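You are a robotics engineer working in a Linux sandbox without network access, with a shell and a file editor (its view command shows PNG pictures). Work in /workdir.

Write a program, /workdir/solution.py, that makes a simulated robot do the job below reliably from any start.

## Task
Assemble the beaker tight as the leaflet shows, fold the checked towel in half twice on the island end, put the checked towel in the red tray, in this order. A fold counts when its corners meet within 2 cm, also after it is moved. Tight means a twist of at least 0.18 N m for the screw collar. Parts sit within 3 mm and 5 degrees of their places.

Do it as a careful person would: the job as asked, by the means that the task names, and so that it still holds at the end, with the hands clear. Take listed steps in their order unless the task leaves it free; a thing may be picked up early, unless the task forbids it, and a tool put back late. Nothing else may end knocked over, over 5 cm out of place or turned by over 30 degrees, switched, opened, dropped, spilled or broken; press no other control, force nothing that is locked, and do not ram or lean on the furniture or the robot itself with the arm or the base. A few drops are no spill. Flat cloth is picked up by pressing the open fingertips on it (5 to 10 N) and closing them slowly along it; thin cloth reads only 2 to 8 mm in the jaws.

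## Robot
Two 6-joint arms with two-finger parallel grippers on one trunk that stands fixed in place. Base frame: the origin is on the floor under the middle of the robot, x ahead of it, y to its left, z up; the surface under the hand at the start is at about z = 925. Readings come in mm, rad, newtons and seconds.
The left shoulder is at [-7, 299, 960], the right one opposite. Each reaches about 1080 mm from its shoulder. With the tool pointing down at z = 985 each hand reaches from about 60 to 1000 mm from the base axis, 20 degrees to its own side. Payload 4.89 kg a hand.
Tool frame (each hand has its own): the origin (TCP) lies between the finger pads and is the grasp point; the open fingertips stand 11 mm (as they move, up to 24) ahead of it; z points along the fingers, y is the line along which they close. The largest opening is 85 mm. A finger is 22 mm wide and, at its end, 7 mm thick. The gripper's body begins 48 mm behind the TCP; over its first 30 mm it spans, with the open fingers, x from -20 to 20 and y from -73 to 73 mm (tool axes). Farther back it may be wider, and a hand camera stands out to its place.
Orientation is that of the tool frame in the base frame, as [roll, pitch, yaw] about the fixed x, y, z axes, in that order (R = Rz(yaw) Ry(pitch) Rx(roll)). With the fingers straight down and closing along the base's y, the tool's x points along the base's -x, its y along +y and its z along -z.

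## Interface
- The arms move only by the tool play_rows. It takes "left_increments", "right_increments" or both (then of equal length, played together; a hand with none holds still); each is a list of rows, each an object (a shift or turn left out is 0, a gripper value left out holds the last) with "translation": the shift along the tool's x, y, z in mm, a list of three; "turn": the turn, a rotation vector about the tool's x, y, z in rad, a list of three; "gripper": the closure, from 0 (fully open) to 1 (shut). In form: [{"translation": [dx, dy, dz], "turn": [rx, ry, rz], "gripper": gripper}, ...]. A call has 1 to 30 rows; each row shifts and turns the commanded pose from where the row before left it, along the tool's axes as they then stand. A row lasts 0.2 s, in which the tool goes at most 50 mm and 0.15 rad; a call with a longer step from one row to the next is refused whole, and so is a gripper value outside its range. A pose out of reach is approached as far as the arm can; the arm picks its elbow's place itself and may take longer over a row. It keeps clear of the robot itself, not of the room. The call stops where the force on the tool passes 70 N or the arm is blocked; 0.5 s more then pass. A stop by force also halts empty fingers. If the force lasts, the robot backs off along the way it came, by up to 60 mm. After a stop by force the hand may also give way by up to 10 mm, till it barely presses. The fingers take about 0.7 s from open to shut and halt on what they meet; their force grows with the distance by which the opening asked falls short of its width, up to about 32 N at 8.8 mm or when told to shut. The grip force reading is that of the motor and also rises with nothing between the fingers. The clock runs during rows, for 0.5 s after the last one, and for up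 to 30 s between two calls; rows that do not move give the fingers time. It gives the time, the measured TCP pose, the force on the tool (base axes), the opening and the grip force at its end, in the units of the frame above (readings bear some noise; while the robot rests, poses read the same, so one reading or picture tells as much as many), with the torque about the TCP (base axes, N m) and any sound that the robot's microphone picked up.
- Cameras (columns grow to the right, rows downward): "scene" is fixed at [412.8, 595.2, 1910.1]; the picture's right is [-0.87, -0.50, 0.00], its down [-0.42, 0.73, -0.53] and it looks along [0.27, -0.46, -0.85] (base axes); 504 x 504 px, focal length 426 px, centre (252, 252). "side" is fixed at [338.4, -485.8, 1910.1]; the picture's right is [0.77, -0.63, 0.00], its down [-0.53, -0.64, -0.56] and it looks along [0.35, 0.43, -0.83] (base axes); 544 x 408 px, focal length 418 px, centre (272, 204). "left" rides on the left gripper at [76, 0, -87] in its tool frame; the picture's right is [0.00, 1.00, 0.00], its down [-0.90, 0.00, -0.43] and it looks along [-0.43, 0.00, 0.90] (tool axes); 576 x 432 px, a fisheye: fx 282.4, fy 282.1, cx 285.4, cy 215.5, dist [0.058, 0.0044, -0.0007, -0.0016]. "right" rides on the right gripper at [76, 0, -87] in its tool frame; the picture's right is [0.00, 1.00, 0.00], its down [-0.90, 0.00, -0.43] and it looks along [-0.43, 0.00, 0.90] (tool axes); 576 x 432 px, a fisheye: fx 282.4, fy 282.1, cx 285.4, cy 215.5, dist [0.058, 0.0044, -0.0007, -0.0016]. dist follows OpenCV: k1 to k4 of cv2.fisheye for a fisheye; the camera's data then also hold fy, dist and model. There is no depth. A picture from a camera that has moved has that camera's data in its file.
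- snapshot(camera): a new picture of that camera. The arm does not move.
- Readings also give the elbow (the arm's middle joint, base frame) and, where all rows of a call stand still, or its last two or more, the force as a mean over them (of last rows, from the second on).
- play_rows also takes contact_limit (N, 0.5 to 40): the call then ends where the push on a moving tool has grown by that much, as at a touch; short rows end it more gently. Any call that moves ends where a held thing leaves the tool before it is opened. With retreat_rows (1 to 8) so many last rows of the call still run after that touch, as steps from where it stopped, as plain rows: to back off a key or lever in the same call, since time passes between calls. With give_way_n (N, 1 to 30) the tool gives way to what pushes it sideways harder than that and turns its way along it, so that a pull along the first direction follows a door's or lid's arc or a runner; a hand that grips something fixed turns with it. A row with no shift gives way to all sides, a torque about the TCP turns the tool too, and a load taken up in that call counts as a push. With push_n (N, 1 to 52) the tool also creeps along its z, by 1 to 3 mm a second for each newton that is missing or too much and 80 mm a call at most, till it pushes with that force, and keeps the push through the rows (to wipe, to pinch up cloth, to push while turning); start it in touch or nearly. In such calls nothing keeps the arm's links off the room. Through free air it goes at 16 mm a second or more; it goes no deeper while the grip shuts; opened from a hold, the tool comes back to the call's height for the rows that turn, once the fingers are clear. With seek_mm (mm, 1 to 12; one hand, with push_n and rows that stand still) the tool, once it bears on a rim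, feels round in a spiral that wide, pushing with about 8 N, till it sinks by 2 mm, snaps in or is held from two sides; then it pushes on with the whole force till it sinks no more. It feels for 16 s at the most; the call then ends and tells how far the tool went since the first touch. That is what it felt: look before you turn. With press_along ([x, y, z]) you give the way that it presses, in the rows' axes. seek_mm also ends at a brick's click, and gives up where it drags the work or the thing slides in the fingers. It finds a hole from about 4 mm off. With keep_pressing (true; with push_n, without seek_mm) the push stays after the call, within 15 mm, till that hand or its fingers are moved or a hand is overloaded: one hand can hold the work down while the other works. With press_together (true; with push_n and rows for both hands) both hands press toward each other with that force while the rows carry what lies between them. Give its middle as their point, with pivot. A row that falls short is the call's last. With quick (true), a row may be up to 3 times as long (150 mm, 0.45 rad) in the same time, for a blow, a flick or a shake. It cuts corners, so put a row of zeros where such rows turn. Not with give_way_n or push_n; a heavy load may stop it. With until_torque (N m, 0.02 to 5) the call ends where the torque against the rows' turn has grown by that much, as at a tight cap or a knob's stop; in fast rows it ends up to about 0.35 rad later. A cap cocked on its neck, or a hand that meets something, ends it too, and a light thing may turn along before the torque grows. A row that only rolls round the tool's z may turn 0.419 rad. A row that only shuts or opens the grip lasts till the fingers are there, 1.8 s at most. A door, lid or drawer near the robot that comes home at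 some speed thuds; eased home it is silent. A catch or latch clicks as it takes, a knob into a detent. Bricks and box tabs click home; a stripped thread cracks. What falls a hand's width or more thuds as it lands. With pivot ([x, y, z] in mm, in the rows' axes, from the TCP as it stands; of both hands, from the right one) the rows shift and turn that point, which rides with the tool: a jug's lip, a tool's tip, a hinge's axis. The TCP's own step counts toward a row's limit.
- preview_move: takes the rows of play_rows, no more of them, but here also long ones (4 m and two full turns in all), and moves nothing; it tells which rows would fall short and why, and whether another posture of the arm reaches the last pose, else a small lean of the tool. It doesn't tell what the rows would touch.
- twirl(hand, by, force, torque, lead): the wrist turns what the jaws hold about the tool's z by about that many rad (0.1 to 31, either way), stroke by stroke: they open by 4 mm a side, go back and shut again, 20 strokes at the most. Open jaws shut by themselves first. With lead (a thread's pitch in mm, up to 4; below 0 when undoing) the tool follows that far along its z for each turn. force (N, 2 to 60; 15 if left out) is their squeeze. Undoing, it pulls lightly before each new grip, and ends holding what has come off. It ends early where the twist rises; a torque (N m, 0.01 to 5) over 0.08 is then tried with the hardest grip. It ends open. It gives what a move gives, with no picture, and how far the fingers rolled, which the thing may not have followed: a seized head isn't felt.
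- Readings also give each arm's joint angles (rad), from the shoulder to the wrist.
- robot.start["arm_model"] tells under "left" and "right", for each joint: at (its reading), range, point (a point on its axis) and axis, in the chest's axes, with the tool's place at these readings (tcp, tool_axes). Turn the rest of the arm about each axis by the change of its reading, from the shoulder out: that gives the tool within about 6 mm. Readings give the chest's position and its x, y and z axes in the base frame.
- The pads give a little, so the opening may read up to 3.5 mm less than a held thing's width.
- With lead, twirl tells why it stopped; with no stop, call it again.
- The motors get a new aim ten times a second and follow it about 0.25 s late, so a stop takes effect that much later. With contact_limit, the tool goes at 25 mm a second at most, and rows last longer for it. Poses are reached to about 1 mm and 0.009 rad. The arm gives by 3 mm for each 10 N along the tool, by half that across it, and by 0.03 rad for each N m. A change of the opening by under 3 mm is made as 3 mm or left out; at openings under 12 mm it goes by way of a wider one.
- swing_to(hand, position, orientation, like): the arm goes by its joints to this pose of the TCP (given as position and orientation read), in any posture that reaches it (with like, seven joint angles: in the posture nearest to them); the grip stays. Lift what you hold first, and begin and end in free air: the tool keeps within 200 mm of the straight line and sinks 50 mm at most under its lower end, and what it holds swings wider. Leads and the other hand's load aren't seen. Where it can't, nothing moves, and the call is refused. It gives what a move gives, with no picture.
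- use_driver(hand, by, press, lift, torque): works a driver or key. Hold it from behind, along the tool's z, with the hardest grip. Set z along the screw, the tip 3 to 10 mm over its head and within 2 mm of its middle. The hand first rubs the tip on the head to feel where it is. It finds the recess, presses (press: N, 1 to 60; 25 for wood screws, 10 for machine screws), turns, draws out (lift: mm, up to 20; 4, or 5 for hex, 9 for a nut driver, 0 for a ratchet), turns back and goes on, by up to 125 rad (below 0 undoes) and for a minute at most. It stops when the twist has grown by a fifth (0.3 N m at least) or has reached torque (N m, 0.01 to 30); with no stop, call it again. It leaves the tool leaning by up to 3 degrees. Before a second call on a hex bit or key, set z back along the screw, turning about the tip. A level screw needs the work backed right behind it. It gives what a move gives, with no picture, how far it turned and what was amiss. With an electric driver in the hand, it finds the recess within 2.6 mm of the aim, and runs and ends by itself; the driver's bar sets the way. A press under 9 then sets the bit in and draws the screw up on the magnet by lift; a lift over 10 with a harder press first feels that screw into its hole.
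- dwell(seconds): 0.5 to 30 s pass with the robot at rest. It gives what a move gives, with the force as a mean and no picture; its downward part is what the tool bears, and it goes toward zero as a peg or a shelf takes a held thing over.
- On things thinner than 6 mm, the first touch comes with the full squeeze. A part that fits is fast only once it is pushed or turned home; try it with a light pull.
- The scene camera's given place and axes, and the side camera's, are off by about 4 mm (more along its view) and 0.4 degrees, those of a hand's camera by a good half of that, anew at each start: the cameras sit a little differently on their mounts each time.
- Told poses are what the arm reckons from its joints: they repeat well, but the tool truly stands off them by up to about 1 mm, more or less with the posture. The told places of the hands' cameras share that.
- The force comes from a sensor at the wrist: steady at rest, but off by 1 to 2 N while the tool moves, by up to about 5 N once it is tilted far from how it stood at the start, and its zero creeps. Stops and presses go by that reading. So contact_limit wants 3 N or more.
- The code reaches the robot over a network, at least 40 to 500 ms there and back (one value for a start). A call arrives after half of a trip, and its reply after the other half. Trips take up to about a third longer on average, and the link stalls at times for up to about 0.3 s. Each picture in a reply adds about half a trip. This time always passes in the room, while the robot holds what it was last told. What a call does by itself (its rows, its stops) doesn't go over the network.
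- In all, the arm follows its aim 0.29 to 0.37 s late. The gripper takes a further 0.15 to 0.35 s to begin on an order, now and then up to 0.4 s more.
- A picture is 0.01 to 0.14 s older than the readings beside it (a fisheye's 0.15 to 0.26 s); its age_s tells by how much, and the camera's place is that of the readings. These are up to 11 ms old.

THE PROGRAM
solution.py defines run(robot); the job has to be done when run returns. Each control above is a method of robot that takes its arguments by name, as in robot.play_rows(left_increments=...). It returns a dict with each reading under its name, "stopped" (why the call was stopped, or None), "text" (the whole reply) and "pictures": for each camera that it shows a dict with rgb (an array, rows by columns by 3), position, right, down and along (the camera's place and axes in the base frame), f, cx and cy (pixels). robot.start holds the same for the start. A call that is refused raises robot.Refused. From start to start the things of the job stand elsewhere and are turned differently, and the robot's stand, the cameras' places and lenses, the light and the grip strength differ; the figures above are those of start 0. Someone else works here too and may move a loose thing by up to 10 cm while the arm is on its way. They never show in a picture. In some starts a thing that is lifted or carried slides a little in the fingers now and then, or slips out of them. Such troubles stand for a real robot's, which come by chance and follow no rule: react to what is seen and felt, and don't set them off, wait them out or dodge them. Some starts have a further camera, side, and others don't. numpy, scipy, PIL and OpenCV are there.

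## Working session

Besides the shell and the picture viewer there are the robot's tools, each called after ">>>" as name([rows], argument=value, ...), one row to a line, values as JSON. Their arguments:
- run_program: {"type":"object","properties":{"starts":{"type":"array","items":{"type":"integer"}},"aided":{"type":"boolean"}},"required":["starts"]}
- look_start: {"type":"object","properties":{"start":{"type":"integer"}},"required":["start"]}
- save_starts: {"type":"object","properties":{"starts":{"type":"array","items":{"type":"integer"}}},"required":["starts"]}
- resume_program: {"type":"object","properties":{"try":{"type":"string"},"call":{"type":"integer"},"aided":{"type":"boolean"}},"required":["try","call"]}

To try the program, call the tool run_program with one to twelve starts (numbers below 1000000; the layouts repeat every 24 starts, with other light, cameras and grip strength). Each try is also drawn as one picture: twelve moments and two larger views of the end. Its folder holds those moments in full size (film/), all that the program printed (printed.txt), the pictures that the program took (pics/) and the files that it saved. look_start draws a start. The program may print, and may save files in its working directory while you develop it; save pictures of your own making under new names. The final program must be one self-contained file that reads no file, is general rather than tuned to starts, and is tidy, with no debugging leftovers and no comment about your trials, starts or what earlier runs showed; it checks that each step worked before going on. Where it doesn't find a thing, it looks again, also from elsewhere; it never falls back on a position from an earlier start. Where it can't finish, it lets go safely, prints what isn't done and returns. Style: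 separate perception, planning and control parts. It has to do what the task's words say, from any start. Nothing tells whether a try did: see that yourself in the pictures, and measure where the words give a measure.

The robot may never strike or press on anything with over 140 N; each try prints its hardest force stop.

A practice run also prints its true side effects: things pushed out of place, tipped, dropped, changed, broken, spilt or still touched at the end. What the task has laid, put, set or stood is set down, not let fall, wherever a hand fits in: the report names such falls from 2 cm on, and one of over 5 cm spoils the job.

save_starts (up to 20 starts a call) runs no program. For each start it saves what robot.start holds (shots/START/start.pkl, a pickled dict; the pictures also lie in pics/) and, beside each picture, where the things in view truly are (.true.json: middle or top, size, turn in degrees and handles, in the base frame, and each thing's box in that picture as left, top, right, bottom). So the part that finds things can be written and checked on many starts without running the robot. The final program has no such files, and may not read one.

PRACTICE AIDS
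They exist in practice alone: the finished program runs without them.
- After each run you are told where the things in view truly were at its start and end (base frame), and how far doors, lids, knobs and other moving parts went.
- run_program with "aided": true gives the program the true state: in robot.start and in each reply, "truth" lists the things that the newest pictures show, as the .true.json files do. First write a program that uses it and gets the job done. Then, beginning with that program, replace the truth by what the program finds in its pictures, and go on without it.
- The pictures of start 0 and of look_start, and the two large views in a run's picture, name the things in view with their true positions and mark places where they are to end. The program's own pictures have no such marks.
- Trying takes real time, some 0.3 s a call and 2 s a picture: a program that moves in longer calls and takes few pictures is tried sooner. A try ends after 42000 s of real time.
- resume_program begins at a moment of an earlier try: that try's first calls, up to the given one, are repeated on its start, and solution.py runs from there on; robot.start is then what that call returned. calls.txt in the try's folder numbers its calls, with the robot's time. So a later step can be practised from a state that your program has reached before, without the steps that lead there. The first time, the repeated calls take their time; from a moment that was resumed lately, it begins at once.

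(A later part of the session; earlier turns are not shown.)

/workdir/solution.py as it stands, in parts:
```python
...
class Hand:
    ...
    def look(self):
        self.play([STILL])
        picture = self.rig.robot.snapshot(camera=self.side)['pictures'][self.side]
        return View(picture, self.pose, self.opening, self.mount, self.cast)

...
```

>>> run_program(starts=[252,253,254,255,256,257,258,259,260,261,262,263])

```text
start 252: the program ran to its end; ended at 738 s after 399 calls; force stops 0; side effects: none; picture: runs/113_start252/film.png
truly, at the start (base frame, mm): beaker cup middle [610.0, -238.0, 990.0], turned -64.0 degrees; handle ring middle [816.0, -221.0, 953.0], turned 48.0 degrees; spout middle [774.0, -411.0, 952.0], turned -62.0 degrees; screw collar middle [607.0, -341.0, 948.0], turned -59.0 degrees; spout cover middle [706.0, -308.0, 959.0], turned 176.0 degrees; checked towel middle [724.0, 72.0, 926.0], its own corners [[577.0, 278.0, 926.0], [572.0, -133.0, 926.0], [872.0, -136.0, 926.0], [874.0, 275.0, 926.0]], 100% lying open; island end top [640.0, -62.0, 925.0], turned -90.0 degrees; tray top [663.0, 391.0, 929.0], turned -90.0 degrees; red tray middle [663.0, 391.0, 942.0], turned -90.0 degrees
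truly, at the end (base frame, mm): beaker cup middle [445.0, -382.0, 978.0], turned -70.0 degrees; handle ring middle [445.0, -381.0, 993.0], turned -7.0 degrees; spout middle [444.0, -381.0, 1044.0], turned -76.0 degrees; screw collar middle [445.0, -382.0, 1030.0], turned 68.0 degrees; spout cover middle [445.0, -382.0, 1056.0], turned 176.0 degrees; checked towel middle [648.0, 403.0, 932.0], its own corners [[554.0, 475.0, 931.0], [551.0, 471.0, 932.0], [557.0, 471.0, 937.0], [555.0, 477.0, 930.0]], 26% lying open; island end top [640.0, -62.0, 925.0], turned -90.0 degrees; tray top [663.0, 391.0, 929.0], turned -90.0 degrees; red tray middle [663.0, 391.0, 942.0], turned -90.0 degrees; orange t-shirt middle [661.0, -539.0, 955.0], its own corners (two of the hem, then the upper outer ends) [[629.0, -550.0, 934.0], [655.0, -557.0, 926.0], [719.0, -625.0, 926.0], [634.0, -439.0, 927.0]], the middle of its top edge [705.0, -522.0, 927.0], 21% lying open; beaker leaflet middle [974.0, 313.0, 1058.0], turned -91.0 degrees

start 253: the program ran to its end; ended at 838 s after 456 calls; force stops 0; side effects: none; picture: runs/113_start253/film.png
truly, at the start (base frame, mm): beaker cup middle [678.0, -209.0, 990.0], turned -101.0 degrees; handle ring middle [876.0, -207.0, 958.0], turned 98.0 degrees; spout middle [810.0, -350.0, 957.0], turned -159.0 degrees; screw collar middle [615.0, -290.0, 948.0], turned 25.0 degrees; spout cover middle [728.0, -300.0, 959.0], turned 170.0 degrees; checked towel middle [750.0, 63.0, 926.0], its own corners [[601.0, 268.0, 926.0], [600.0, -144.0, 926.0], [900.0, -144.0, 926.0], [898.0, 267.0, 926.0]], 100% lying open; island end top [690.0, -62.0, 925.0], turned -90.0 degrees; tray top [689.0, 390.0, 929.0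], turned -86.0 degrees
truly, at the end (base frame, mm): beaker cup middle [481.0, -377.0, 978.0], turned -103.0 degrees; handle ring middle [480.0, -377.0, 993.0], turned 180.0 degrees; spout middle [480.0, -377.0, 1044.0], turned -157.0 degrees; screw collar middle [481.0, -377.0, 1030.0], turned -166.0 degrees; spout cover middle [481.0, -377.0, 1056.0], turned 169.0 degrees; checked towel middle [671.0, 399.0, 932.0], its own corners [[571.0, 460.0, 932.0], [569.0, 460.0, 933.0], [574.0, 461.0, 941.0], [570.0, 461.0, 930.0]], 26% lying open; island end top [690.0, -62.0, 925.0], turned -90.0 degrees; tray top [689.0, 390.0, 929.0], turned -86.0 degrees; red tray middle [689.0, 390.0, 942.0], turned -86.0 degrees; orange t-shirt middle [711.0, -539.0, 955.0], its own corners (two of the hem, then the upper outer ends) [[679.0, -550.0, 934.0], [705.0, -557.0, 926.0], [769.0, -625.0, 926.0], [684.0, -439.0, 927.0]], the middle of its top edge [755.0, -522.0, 927.0], 21% lying open; beaker leaflet middle [1044.0, 281.0, 1058.0], turned -92.0 degrees
truly, parts that move: island top drawer slides from 0 (shut) to 428 (open) mm: 0 at the start, 0 to 0 on the way, 0 at the end; island second drawer slides from 0 (shut) to 428 (open) mm: 0 at the start, 0 to 0 on the way, 0 at the end

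start 254: the program ran to its end; ended at 804 s after 413 calls; force stops 0; side effects: none; picture: runs/113_start254/film.png
truly, at the start (base frame, mm): beaker cup middle [561.0, -316.0, 990.0], turned -51.0 degrees; handle ring middle [828.0, -230.0, 959.0], turned -75.0 degrees; spout middle [690.0, -292.0, 957.0], turned -50.0 degrees; screw collar middle [571.0, -426.0, 948.0], turned -73.0 degrees; spout cover middle [683.0, -409.0, 959.0], turned 60.0 degrees; checked towel middle [700.0, 13.0, 926.0], its own corners [[551.0, 217.0, 926.0], [550.0, -194.0, 926.0], [850.0, -194.0, 926.0], [848.0, 217.0, 926.0]], 100% lying open; island end top [640.0, -113.0, 925.0], turned -90.0 degrees; tray top [581.0, 348.0, 929.0], turned -87.0 degrees
truly, at the end (base frame, mm): beaker cup middle [427.0, -458.0, 978.0], turned -47.0 degrees; handle ring middle [428.0, -458.0, 993.0], turned -178.0 degrees; spout middle [427.0, -457.0, 1044.0], turned -48.0 degrees; screw collar middle [427.0, -458.0, 1030.0], turned 107.0 degrees; spout cover middle [427.0, -458.0, 1056.0], turned 58.0 degrees; checked towel middle [571.0, 355.0, 932.0], its own corners [[468.0, 420.0, 932.0], [470.0, 417.0, 933.0], [480.0, 419.0, 943.0], [468.0, 419.0, 930.0]], 26% lying open; island end top [640.0, -113.0, 925.0], turned -90.0 degrees; tray top [581.0, 348.0, 929.0], turned -87.0 degrees; red tray middle [581.0, 348.0, 942.0], turned -87.0 degrees; orange t-shirt middle [661.0, -589.0, 955.0], its own corners (two of the hem, then the upper outer ends) [[629.0, -600.0, 934.0], [655.0, -607.0, 926.0], [719.0, -675.0, 926.0], [634.0, -489.0, 927.0]], the middle of its top edge [705.0, -572.0, 927.0], 21% lying open; drying board middle [702.0, -330.0, 957.0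], turned -86.0 degrees

start 255: the program ran to its end; ended at 1168 s after 631 calls; force stops 0; side effects: none; picture: runs/113_start255/film.png
truly, at the start (base frame, mm): beaker cup middle [677.0, -374.0, 990.0], turned -51.0 degrees; handle ring middle [872.0, -432.0, 941.0], turned -87.0 degrees; spout middle [860.0, -302.0, 951.0], turned -96.0 degrees; screw collar middle [560.0, -458.0, 948.0], turned 105.0 degrees; spout cover middle [695.0, -466.0, 959.0], turned 135.0 degrees; checked towel middle [730.0, -34.0, 926.0], its own corners [[600.0, 184.0, 926.0], [562.0, -226.0, 926.0], [860.0, -253.0, 926.0], [896.0, 156.0, 926.0]], 100% lying open; island end top [640.0, -162.0, 925.0], turned -90.0 degrees; tray top [725.0, 301.0, 929.0], turned -94.0 degrees; drying board middle [690.0, -374.0, 957.0], turned -90.0 degrees
truly, at the end (base frame, mm): beaker cup middle [441.0, -386.0, 978.0], turned -40.0 degrees; handle ring middle [441.0, -386.0, 993.0], turned 178.0 degrees; spout middle [441.0, -386.0, 1044.0], turned -100.0 degrees; screw collar middle [441.0, -386.0, 1030.0], turned 152.0 degrees; spout cover middle [441.0, -386.0, 1056.0], turned 69.0 degrees; checked towel middle [715.0, 310.0, 932.0], its own corners [[619.0, 381.0, 931.0], [621.0, 383.0, 932.0], [623.0, 382.0, 939.0], [620.0, 382.0, 930.0]], 26% lying open; island end top [640.0, -162.0, 925.0], turned -90.0 degrees; tray top [725.0, 301.0, 929.0], turned -94.0 degrees; red tray middle [725.0, 301.0, 942.0], turned -94.0 degrees; beaker leaflet middle [1007.0, 178.0, 1058.0], turned -90.0 degrees; drying board middle [690.0, -374.0, 957.0], turned -90.0 degrees; orange t-shirt middle [661.0, -639.0, 955.0], its own corners (two of the hem, then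 the upper outer ends) [[629.0, -650.0, 934.0], [655.0, -657.0, 926.0], [719.0, -725.0, 926.0], [634.0, -539.0, 927.0]], the middle of its top edge [705.0, -622.0, 927.0], 21% lying open

start 256: the program ran to its end; ended at 1089 s after 525 calls; force stops 0; side effects: none; picture: runs/113_start256/film.png
truly, at the start (base frame, mm): beaker cup middle [675.0, -226.0, 990.0], turned -78.0 degrees; handle ring middle [955.0, -295.0, 945.0], turned 106.0 degrees; spout middle [792.0, -205.0, 957.0], turned 160.0 degrees; screw collar middle [660.0, -339.0, 948.0], turned -67.0 degrees; spout cover middle [812.0, -310.0, 959.0], turned 106.0 degrees; checked towel middle [768.0, 71.0, 926.0], its own corners [[618.0, 276.0, 926.0], [619.0, -136.0, 926.0], [919.0, -135.0, 926.0], [916.0, 276.0, 926.0]], 99% lying open; island end top [740.0, -62.0, 925.0], turned -90.0 degrees; tray top [737.0, 411.0, 929.0], turned -92.0 degrees; drying board middle [789.0, -299.0, 957.0], turned -87.0 degrees
truly, at the end (base frame, mm): beaker cup middle [532.0, -432.0, 978.0], turned -89.0 degrees; handle ring middle [532.0, -432.0, 993.0], turned 169.0 degrees; spout middle [532.0, -432.0, 1044.0], turned 146.0 degrees; screw collar middle [532.0, -432.0, 1030.0], turned 81.0 degrees; spout cover middle [532.0, -432.0, 1056.0], turned 106.0 degrees; checked towel middle [722.0, 421.0, 932.0], its own corners [[625.0, 490.0, 932.0], [628.0, 492.0, 932.0], [632.0, 491.0, 940.0], [625.0, 491.0, 930.0]], 26% lying open; island end top [740.0, -62.0, 925.0], turned -90.0 degrees; tray top [737.0, 411.0, 929.0], turned -92.0 degrees; red tray middle [737.0, 411.0, 942.0], turned -92.0 degrees
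truly, parts that move: island top drawer slides from 0 (shut) to 428 (open) mm: 0 at the start, 0 to 0 on the way, 0 at the end; island second drawer slides from 0 (shut) to 428 (open) mm: 0 at the start, 0 to 0 on the way, 0 at the end

start 257: the program ran to its end; ended at 799 s after 410 calls; force stops 0; side effects: none; picture: runs/113_start257/film.png
truly, at the start (base frame, mm): beaker cup middle [759.0, -458.0, 990.0], turned 101.0 degrees; handle ring middle [819.0, -325.0, 958.0], turned -74.0 degrees; spout middle [576.0, -348.0, 957.0], turned 150.0 degrees; screw collar middle [586.0, -491.0, 948.0], turned 76.0 degrees; spout cover middle [676.0, -327.0, 959.0], turned 110.0 degrees; checked towel middle [700.0, -37.0, 926.0], its own corners [[551.0, 167.0, 926.0], [550.0, -244.0, 926.0], [850.0, -244.0, 926.0], [848.0, 167.0, 926.0]], 100% lying open; island end top [640.0, -162.0, 925.0], turned -90.0 degrees; tray top [658.0, 308.0, 929.0], turned -89.0 degrees
truly, at the end (base frame, mm): beaker cup middle [410.0, -495.0, 978.0], turned 75.0 degrees; handle ring middle [410.0, -495.0, 993.0], turned 176.0 degrees; spout middle [409.0, -495.0, 1044.0], turned 144.0 degrees; screw collar middle [410.0, -495.0, 1030.0], turned -109.0 degrees; spout cover middle [410.0, -495.0, 1056.0], turned 105.0 degrees; checked towel middle [646.0, 315.0, 932.0], its own corners [[546.0, 382.0, 932.0], [549.0, 383.0, 933.0], [549.0, 380.0, 936.0], [548.0, 383.0, 930.0]], 26% lying open; island end top [640.0, -162.0, 925.0], turned -90.0 degrees; tray top [658.0, 308.0, 929.0], turned -89.0 degrees; red tray middle [658.0, 308.0, 942.0], turned -89.0 degrees; drying board middle [687.0, -395.0, 957.0], turned -97.0 degrees; beaker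 leaflet middle [987.0, 187.0, 1058.0], turned -87.0 degrees; orange t-shirt middle [661.0, -639.0, 955.0], its own corners (two of the hem, then the upper outer ends) [[629.0, -650.0, 934.0], [655.0, -657.0, 926.0], [719.0, -725.0, 926.0], [634.0, -539.0, 927.0]], the middle of its top edge [705.0, -622.0, 927.0], 21% lying open

start 258: the program ran to its end; ended at 916 s after 446 calls; force stops 0; side effects: none; picture: runs/113_start258/film.png
truly, at the start (base frame, mm): beaker cup middle [608.0, -342.0, 990.0], turned -35.0 degrees; handle ring middle [791.0, -293.0, 946.0], turned 63.0 degrees; spout middle [693.0, -398.0, 957.0], turned 102.0 degrees; screw collar middle [599.0, -433.0, 946.0], turned -97.0 degrees; spout cover middle [782.0, -467.0, 959.0], turned 118.0 degrees; checked towel middle [750.0, -87.0, 926.0], its own corners [[601.0, 117.0, 926.0], [600.0, -294.0, 926.0], [900.0, -294.0, 926.0], [898.0, 117.0, 926.0]], 100% lying open; island end top [690.0, -212.0, 925.0], turned -90.0 degrees; tray top [756.0, 248.0, 929.0], turned -94.0 degrees
truly, at the end (base frame, mm): beaker cup middle [500.0, -558.0, 978.0], turned -44.0 degrees; handle ring middle [500.0, -558.0, 993.0], turned -10.0 degrees; spout middle [500.0, -558.0, 1044.0], turned 86.0 degrees; screw collar middle [500.0, -558.0, 1030.0], turned 49.0 degrees; spout cover middle [500.0, -558.0, 1056.0], turned 117.0 degrees; checked towel middle [739.0, 260.0, 932.0], its own corners [[648.0, 335.0, 932.0], [646.0, 334.0, 933.0], [649.0, 334.0, 941.0], [649.0, 335.0, 930.0]], 26% lying open; island end top [690.0, -212.0, 925.0], turned -90.0 degrees; tray top [756.0, 248.0, 929.0], turned -94.0 degrees; red tray middle [756.0, 248.0, 942.0], turned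 -94.0 degrees; beaker leaflet middle [1038.0, 152.0, 1058.0], turned -86.0 degrees

start 259: the program ran to its end; ended at 758 s after 389 calls; force stops 0; side effects: none; picture: runs/113_start259/film.png
truly, at the start (base frame, mm): beaker cup middle [699.0, -302.0, 990.0], turned -170.0 degrees; handle ring middle [919.0, -282.0, 958.0], turned -53.0 degrees; spout middle [776.0, -316.0, 957.0], turned -7.0 degrees; screw collar middle [587.0, -419.0, 944.0], turned -117.0 degrees; spout cover middle [793.0, -401.0, 959.0], turned 107.0 degrees; checked towel middle [713.0, 23.0, 926.0], its own corners [[563.0, 228.0, 926.0], [564.0, -184.0, 926.0], [864.0, -183.0, 926.0], [861.0, 228.0, 926.0]], 100% lying open; island end top [690.0, -112.0, 925.0], turned -90.0 degrees; tray top [725.0, 353.0, 929.0], turned -83.0 degrees
truly, at the end (base frame, mm): beaker cup middle [471.0, -494.0, 978.0], turned -172.0 degrees; handle ring middle [470.0, -494.0, 993.0], turned 178.0 degrees; spout middle [470.0, -493.0, 1044.0], turned -10.0 degrees; screw collar middle [471.0, -494.0, 1030.0], turned 148.0 degrees; spout cover middle [471.0, -494.0, 1056.0], turned 107.0 degrees; checked towel middle [704.0, 362.0, 932.0], its own corners [[604.0, 428.0, 932.0], [603.0, 421.0, 933.0], [605.0, 422.0, 941.0], [604.0, 429.0, 930.0]], 27% lying open; island end top [690.0, -112.0, 925.0], turned -90.0 degrees; tray top [725.0, 353.0, 929.0], turned -83.0 degrees; red tray middle [725.0, 353.0, 942.0], turned -83.0 degrees; beaker leaflet middle [1027.0, 232.0, 1058.0], turned -88.0 degrees; orange t-shirt middle [711.0, -589.0, 955.0], its own corners (two of the hem, then the upper outer ends) [[679.0, -600.0, 934.0], [705.0, -607.0, 926.0], [769.0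, -675.0, 926.0], [684.0, -489.0, 927.0]], the middle of its top edge [755.0, -572.0, 927.0], 21% lying open

start 260: the program ran to its end; ended at 757 s after 403 calls; force stops 0; side effects: none; picture: runs/113_start260/film.png
truly, at the start (base frame, mm): beaker cup middle [599.0, -288.0, 990.0], turned 98.0 degrees; handle ring middle [852.0, -294.0, 958.0], turned 163.0 degrees; spout middle [699.0, -322.0, 957.0], turned -175.0 degrees; screw collar middle [591.0, -371.0, 948.0], turned -15.0 degrees; spout cover middle [717.0, -444.0, 959.0], turned -160.0 degrees; checked towel middle [736.0, 24.0, 926.0], its own corners [[588.0, 230.0, 926.0], [584.0, -181.0, 926.0], [884.0, -184.0, 926.0], [886.0, 227.0, 926.0]], 100% lying open; island end top [690.0, -113.0, 925.0], turned -90.0 degrees; tray top [773.0, 347.0, 929.0], turned -94.0 degrees; drying board middle [714.0, -343.0, 957.0], turned -97.0 degrees
truly, at the end (base frame, mm): beaker cup middle [440.0, -443.0, 978.0], turned 77.0 degrees; handle ring middle [440.0, -443.0, 993.0], turned -22.0 degrees; spout middle [440.0, -443.0, 1044.0], turned 157.0 degrees; screw collar middle [440.0, -443.0, 1030.0], turned 118.0 degrees; spout cover middle [440.0, -443.0, 1056.0], turned 176.0 degrees; checked towel middle [764.0, 359.0, 932.0], its own corners [[671.0, 432.0, 931.0], [669.0, 433.0, 933.0], [673.0, 431.0, 942.0], [673.0, 433.0, 930.0]], 26% lying open; island end top [690.0, -113.0, 925.0], turned -90.0 degrees; tray top [773.0, 347.0, 929.0], turned -94.0 degrees; red tray middle [773.0, 347.0, 942.0], turned -94.0 degrees; beaker leaflet middle [1068.0, 260.0, 1058.0], turned -95.0 degrees; drying board middle [714.0, -343.0, 957.0], turned -97.0 degrees; orange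 t-shirt middle [711.0, -589.0, 955.0], its own corners (two of the hem, then the upper outer ends) [[679.0, -600.0, 934.0], [705.0, -607.0, 926.0], [769.0, -675.0, 926.0], [684.0, -489.0, 927.0]], the middle of its top edge [755.0, -572.0, 927.0], 21% lying open
truly, parts that move: island top drawer slides from 0 (shut) to 428 (open) mm: 0 at the start, 0 to 0 on the way, 0 at the end; island second drawer slides from 0 (shut) to 428 (open) mm: 0 at the start, 0 to 0 on the way, 0 at the end

start 261: the program ran to its end; ended at 774 s after 424 calls; force stops 0; side effects: none; picture: runs/113_start261/film.png
truly, at the start (base frame, mm): beaker cup middle [618.0, -287.0, 990.0], turned -164.0 degrees; handle ring middle [834.0, -228.0, 959.0], turned 88.0 degrees; spout middle [724.0, -227.0, 957.0], turned 52.0 degrees; screw collar middle [646.0, -369.0, 948.0], turned 89.0 degrees; spout cover middle [753.0, -416.0, 959.0], turned -136.0 degrees; checked towel middle [700.0, 13.0, 926.0], its own corners [[551.0, 217.0, 926.0], [550.0, -194.0, 926.0], [850.0, -194.0, 926.0], [848.0, 217.0, 926.0]], 100% lying open; island end top [640.0, -113.0, 925.0], turned -90.0 degrees; tray top [718.0, 330.0, 929.0], turned -91.0 degrees; drying board middle [709.0, -320.0, 957.0], turned -94.0 degrees
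truly, at the end (base frame, mm): beaker cup middle [439.0, -432.0, 978.0], turned -166.0 degrees; handle ring middle [439.0, -432.0, 993.0], turned -1.0 degrees; spout middle [439.0, -432.0, 1044.0], turned 48.0 degrees; screw collar middle [439.0, -432.0, 1030.0], turned -137.0 degrees; spout cover middle [439.0, -432.0, 1056.0], turned -137.0 degrees; checked towel middle [710.0, 341.0, 932.0], its own corners [[614.0, 411.0, 931.0], [614.0, 410.0, 933.0], [619.0, 411.0, 939.0], [616.0, 412.0, 930.0]], 26% lying open; island end top [640.0, -113.0, 925.0], turned -90.0 degrees; tray top [718.0, 330.0, 929.0], turned -91.0 degrees; red tray middle [718.0, 330.0, 942.0], turned -91.0 degrees; beaker leaflet middle [997.0, 256.0, 1058.0], turned -93.0 degrees; orange t-shirt middle [661.0, -589.0, 955.0], its own corners (two of the hem, then the upper outer ends) [[629.0, -600.0, 934.0], [655.0, -607.0, 926.0], [719.0, -675.0, 926.0], [634.0, -489.0, 927.0]], the middle of its top edge [705.0, -572.0, 927.0], 21% lying open; drying board middle [709.0, -320.0, 957.0], turned -94.0 degrees
truly, parts that move: island top drawer slides from 0 (shut) to 428 (open) mm: 0 at the start, 0 to 0 on the way, 0 at the end; island second drawer slides from 0 (shut) to 428 (open) mm: 0 at the start, 0 to 0 on the way, 0 at the end

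start 262: the program ran to its end; ended at 768 s after 399 calls; force stops 0; side effects: none; picture: runs/113_start262/film.png
truly, at the start (base frame, mm): beaker cup middle [691.0, -332.0, 990.0], turned -86.0 degrees; handle ring middle [868.0, -489.0, 964.0], turned 11.0 degrees; spout middle [791.0, -357.0, 957.0], turned 84.0 degrees; screw collar middle [642.0, -473.0, 948.0], turned -128.0 degrees; spout cover middle [743.0, -434.0, 959.0], turned 180.0 degrees; checked towel middle [759.0, -33.0, 926.0], its own corners [[627.0, 184.0, 926.0], [592.0, -226.0, 926.0], [890.0, -252.0, 926.0], [924.0, 158.0, 926.0]], 100% lying open; island end top [740.0, -162.0, 925.0], turned -90.0 degrees; tray top [771.0, 304.0, 929.0], turned -83.0 degrees
truly, at the end (base frame, mm): beaker cup middle [512.0, -526.0, 978.0], turned -87.0 degrees; handle ring middle [512.0, -525.0, 993.0], turned -179.0 degrees; spout middle [512.0, -526.0, 1044.0], turned 82.0 degrees; screw collar middle [512.0, -526.0, 1030.0], turned 57.0 degrees; spout cover middle [512.0, -526.0, 1056.0], turned 180.0 degrees; checked towel middle [753.0, 313.0, 932.0], its own corners [[646.0, 367.0, 932.0], [650.0, 369.0, 933.0], [653.0, 368.0, 942.0], [646.0, 367.0, 930.0]], 26% lying open; island end top [740.0, -162.0, 925.0], turned -90.0 degrees; tray top [771.0, 307.0, 929.0], turned -84.0 degrees; red tray middle [771.0, 307.0, 942.0], turned -84.0 degrees; beaker leaflet middle [1091.0, 186.0, 1058.0], turned -90.0 degrees
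truly, parts that move: island top drawer slides from 0 (shut) to 428 (open) mm: 0 at the start, 0 to 0 on the way, 0 at the end; island second drawer slides from 0 (shut) to 428 (open) mm: 0 at the start, 0 to 0 on the way, 0 at the end

start 263: the program ran to its end; ended at 852 s after 395 calls; force stops 0; side effects: none; picture: runs/113_start263/film.png
truly, at the start (base frame, mm): beaker cup middle [727.0, -328.0, 990.0], turned -98.0 degrees; handle ring middle [904.0, -488.0, 958.0], turned 93.0 degrees; spout middle [874.0, -332.0, 957.0], turned 99.0 degrees; screw collar middle [629.0, -436.0, 948.0], turned -55.0 degrees; spout cover middle [774.0, -453.0, 959.0], turned 32.0 degrees; checked towel middle [750.0, -87.0, 926.0], its own corners [[601.0, 117.0, 926.0], [600.0, -294.0, 926.0], [900.0, -294.0, 926.0], [898.0, 117.0, 926.0]], 100% lying open; island end top [690.0, -212.0, 925.0], turned -90.0 degrees; tray top [754.0, 248.0, 929.0], turned -95.0 degrees
truly, at the end (base frame, mm): beaker cup middle [482.0, -530.0, 978.0], turned -97.0 degrees; handle ring middle [482.0, -531.0, 993.0], turned -180.0 degrees; spout middle [482.0, -531.0, 1044.0], turned 97.0 degrees; screw collar middle [482.0, -530.0, 1030.0], turned 104.0 degrees; spout cover middle [482.0, -530.0, 1056.0], turned 32.0 degrees; checked towel middle [742.0, 259.0, 932.0], its own corners [[650.0, 334.0, 932.0], [650.0, 333.0, 933.0], [652.0, 333.0, 939.0], [650.0, 334.0, 930.0]], 26% lying open; island end top [690.0, -212.0, 925.0], turned -90.0 degrees; tray top [754.0, 248.0, 929.0], turned -95.0 degrees; red tray middle [754.0, 248.0, 942.0], turned -95.0 degrees; beaker leaflet middle [1044.0, 136.0, 1058.0], turned -85.0 degrees
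```

```bash
cd /workdir && cmp solution.py dev/final_113.py && echo same
cat > dev/strip.py <<'E'
"""strip.py run t0 t1 : hand pictures of a final-build try -> v/a.png"""
import sys, glob, cv2, numpy as np
run, t0, t1 = sys.argv[1], float(sys.argv[2]), float(sys.argv[3]); out = sys.argv[4] if len(sys.argv) > 4 else 'a'
fs = sorted(glob.glob(f'/workdir/runs/{run}/pics/*.png'), key=lambda f: int(f.split('/')[-1].split('_')[0]))
calls = [l.split() for l in open(f'/workdir/runs/{run}/calls.txt') if 'snapshot' in l]
ims = []
for c, f in zip(calls, fs[-len(calls):]):
    if t0 < float(c[1]) < t1:
        i = cv2.resize(cv2.imread(f), (176, 132), interpolation=cv2.INTER_AREA); cv2.putText(i, c[1][:-2], (3, 14), 0, 0.5, (0, 0, 255), 2); ims.append(i)
while len(ims) % 10: ims.append(ims[0] * 0)
cv2.imwrite(f'/workdir/v/{out}.png', np.vstack([np.hstack(ims[k:k + 10]) for k in range(0, len(ims), 10)]))
E
python dev/strip.py 113_start255 28 900 a
```

```text
same
```

View /workdir/v/a.png

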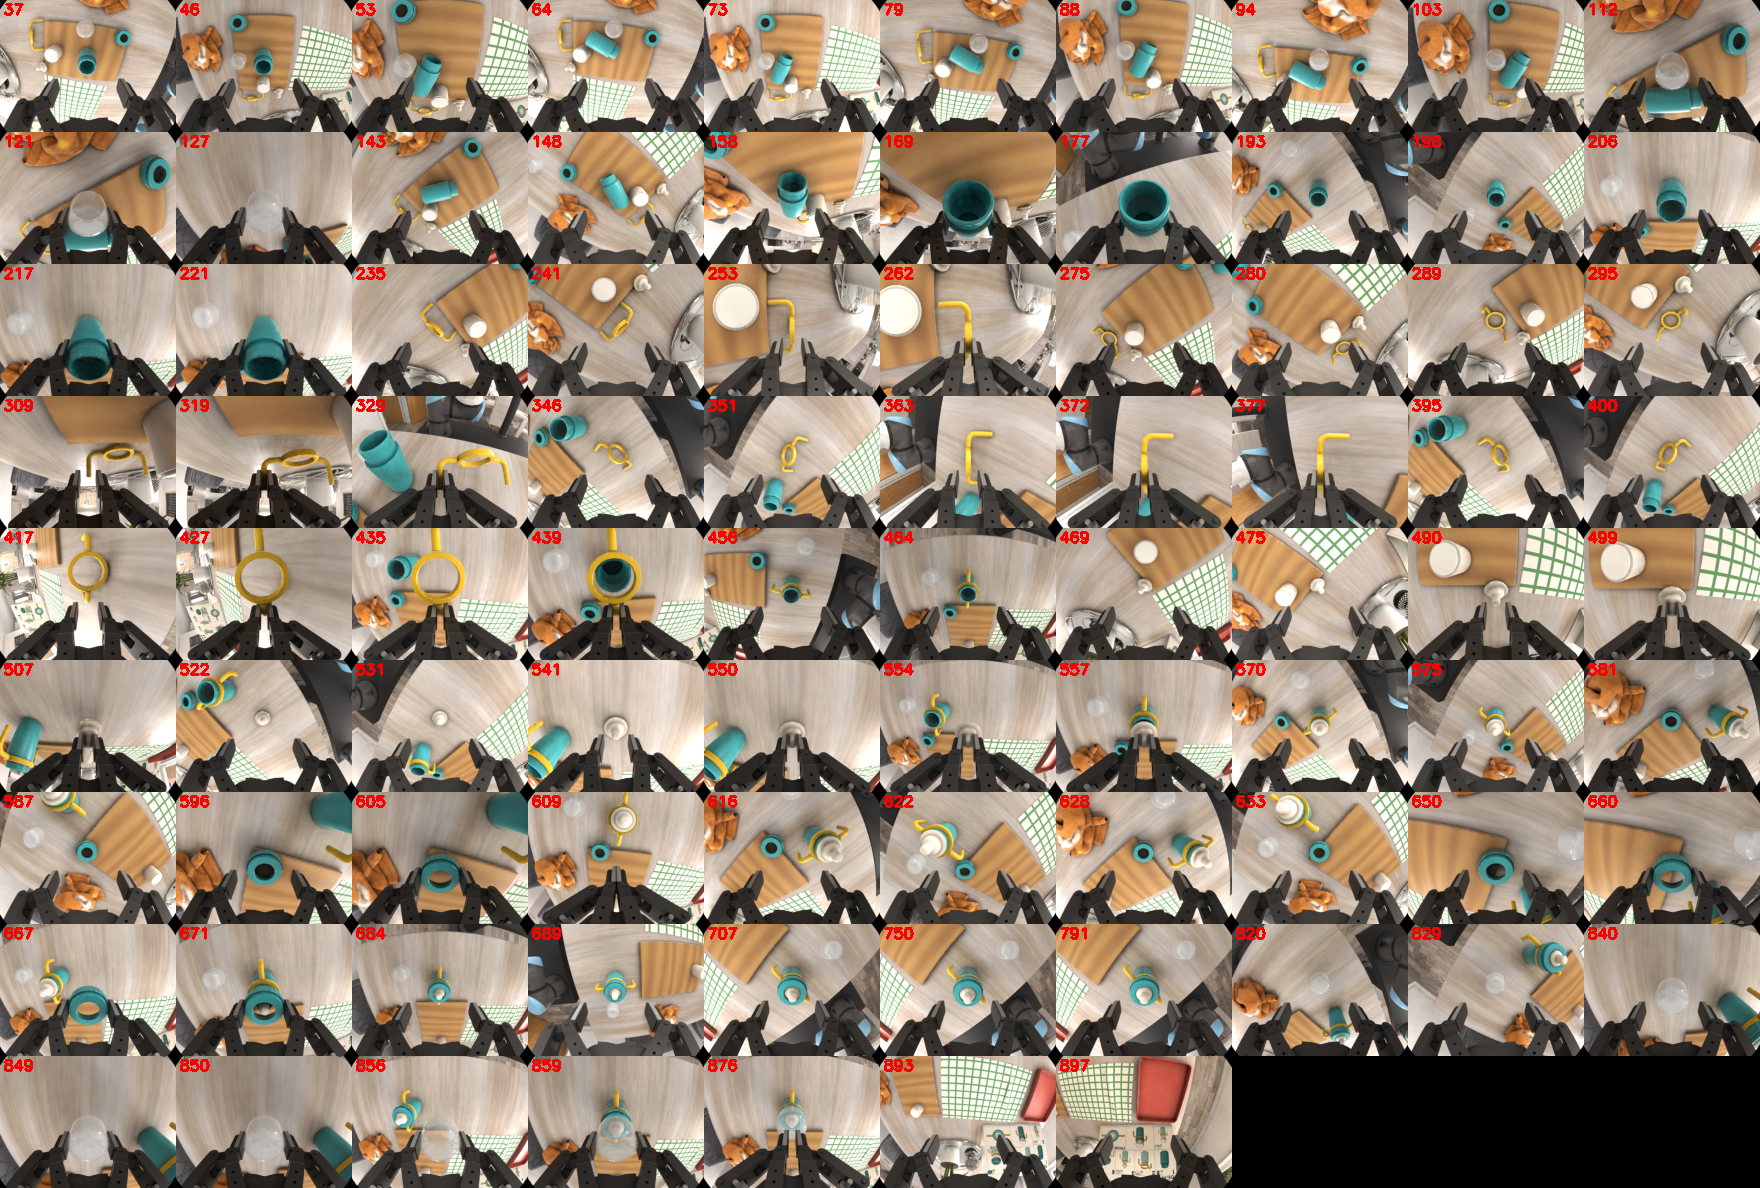

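```bash
cd /workdir && cmp solution.py dev/final_113.py && echo same && wc -l solution.py && python dev/strip.py 113_start256 28 850 a; ls; cat dev/strip.py
```

```text
same
2129 solution.py
build.sh
dev
lg.sh
montage.py
pics
runs
shots
solution.py
start0
tl.sh
v
"""strip.py run t0 t1 : hand pictures of a final-build try -> v/a.png"""
import sys, glob, cv2, numpy as np
run, t0, t1 = sys.argv[1], float(sys.argv[2]), float(sys.argv[3]); out = sys.argv[4] if len(sys.argv) > 4 else 'a'
fs = sorted(glob.glob(f'/workdir/runs/{run}/pics/*.png'), key=lambda f: int(f.split('/')[-1].split('_')[0]))
calls = [l.split() for l in open(f'/workdir/runs/{run}/calls.txt') if 'snapshot' in l]
ims = []
for c, f in zip(calls, fs[-len(calls):]):
    if t0 < float(c[1]) < t1:
        i = cv2.resize(cv2.imread(f), (176, 132), interpolation=cv2.INTER_AREA); cv2.putText(i, c[1][:-2], (3, 14), 0, 0.5, (0, 0, 255), 2); ims.append(i)
while len(ims) % 10: ims.append(ims[0] * 0)
cv2.imwrite(f'/workdir/v/{out}.png', np.vstack([np.hstack(ims[k:k + 10]) for k in range(0, len(ims), 10)]))
```

View /workdir/v/a.png

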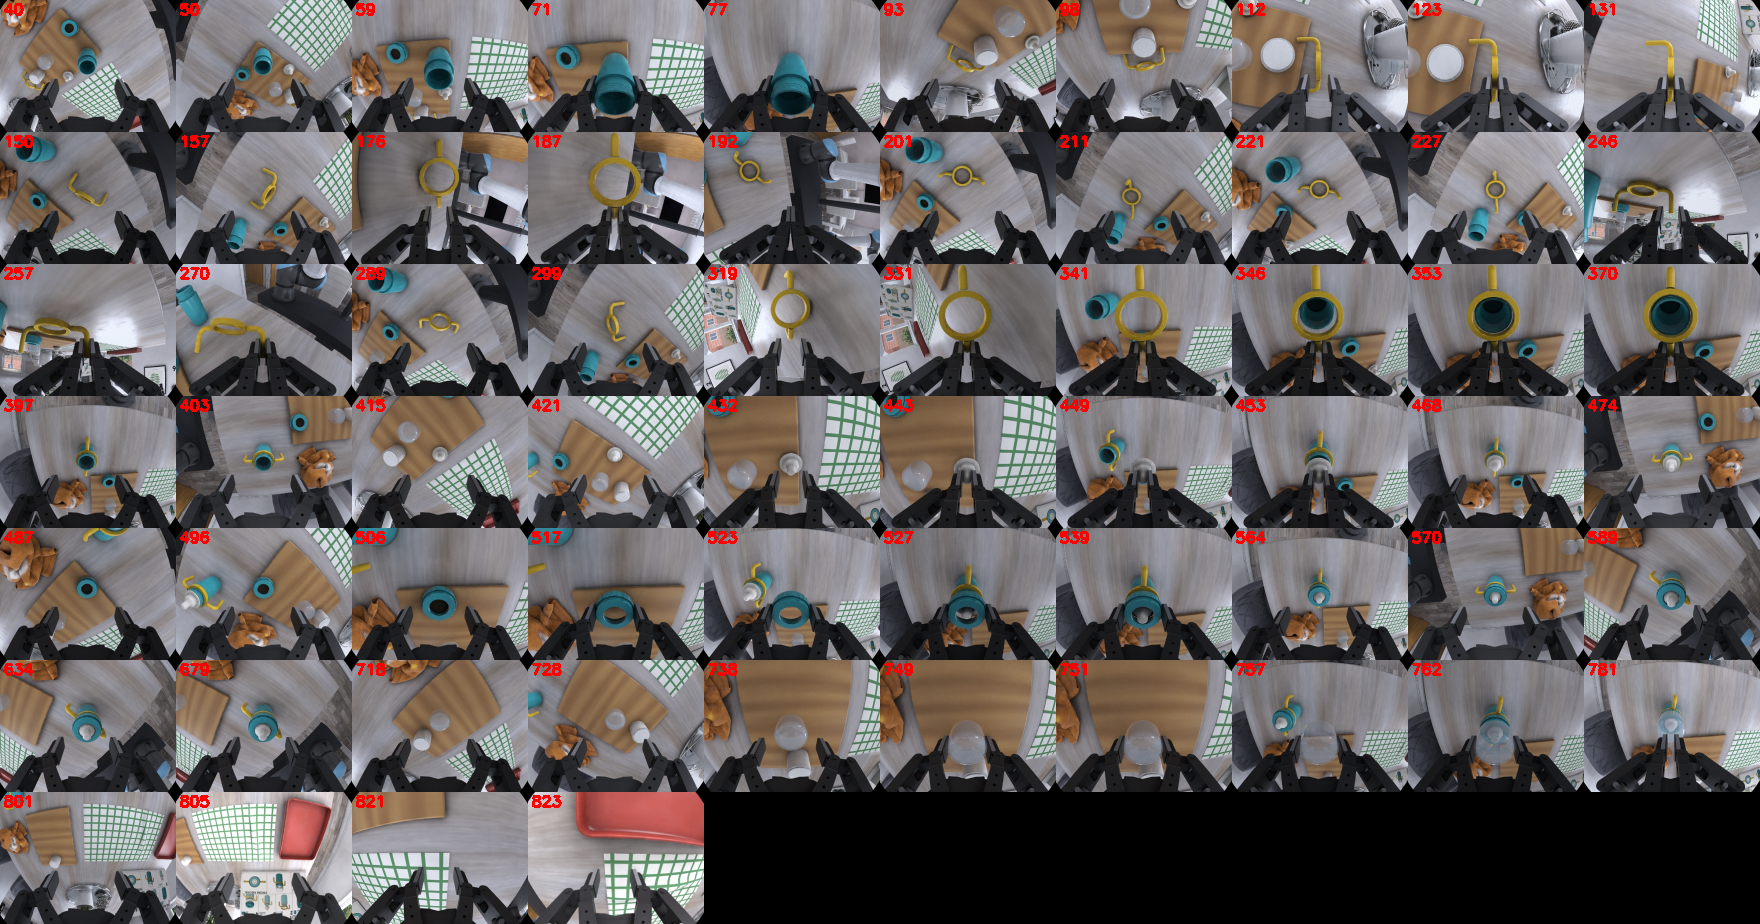

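```bash
cd /workdir; cat runs/113_start256/printed.txt | head; awk '{print $1,$2,$3}' runs/113_start256/calls.txt | tail -3
```

```text
523 1087.7 s
524 1088.8 s
525 1089.1 s
```

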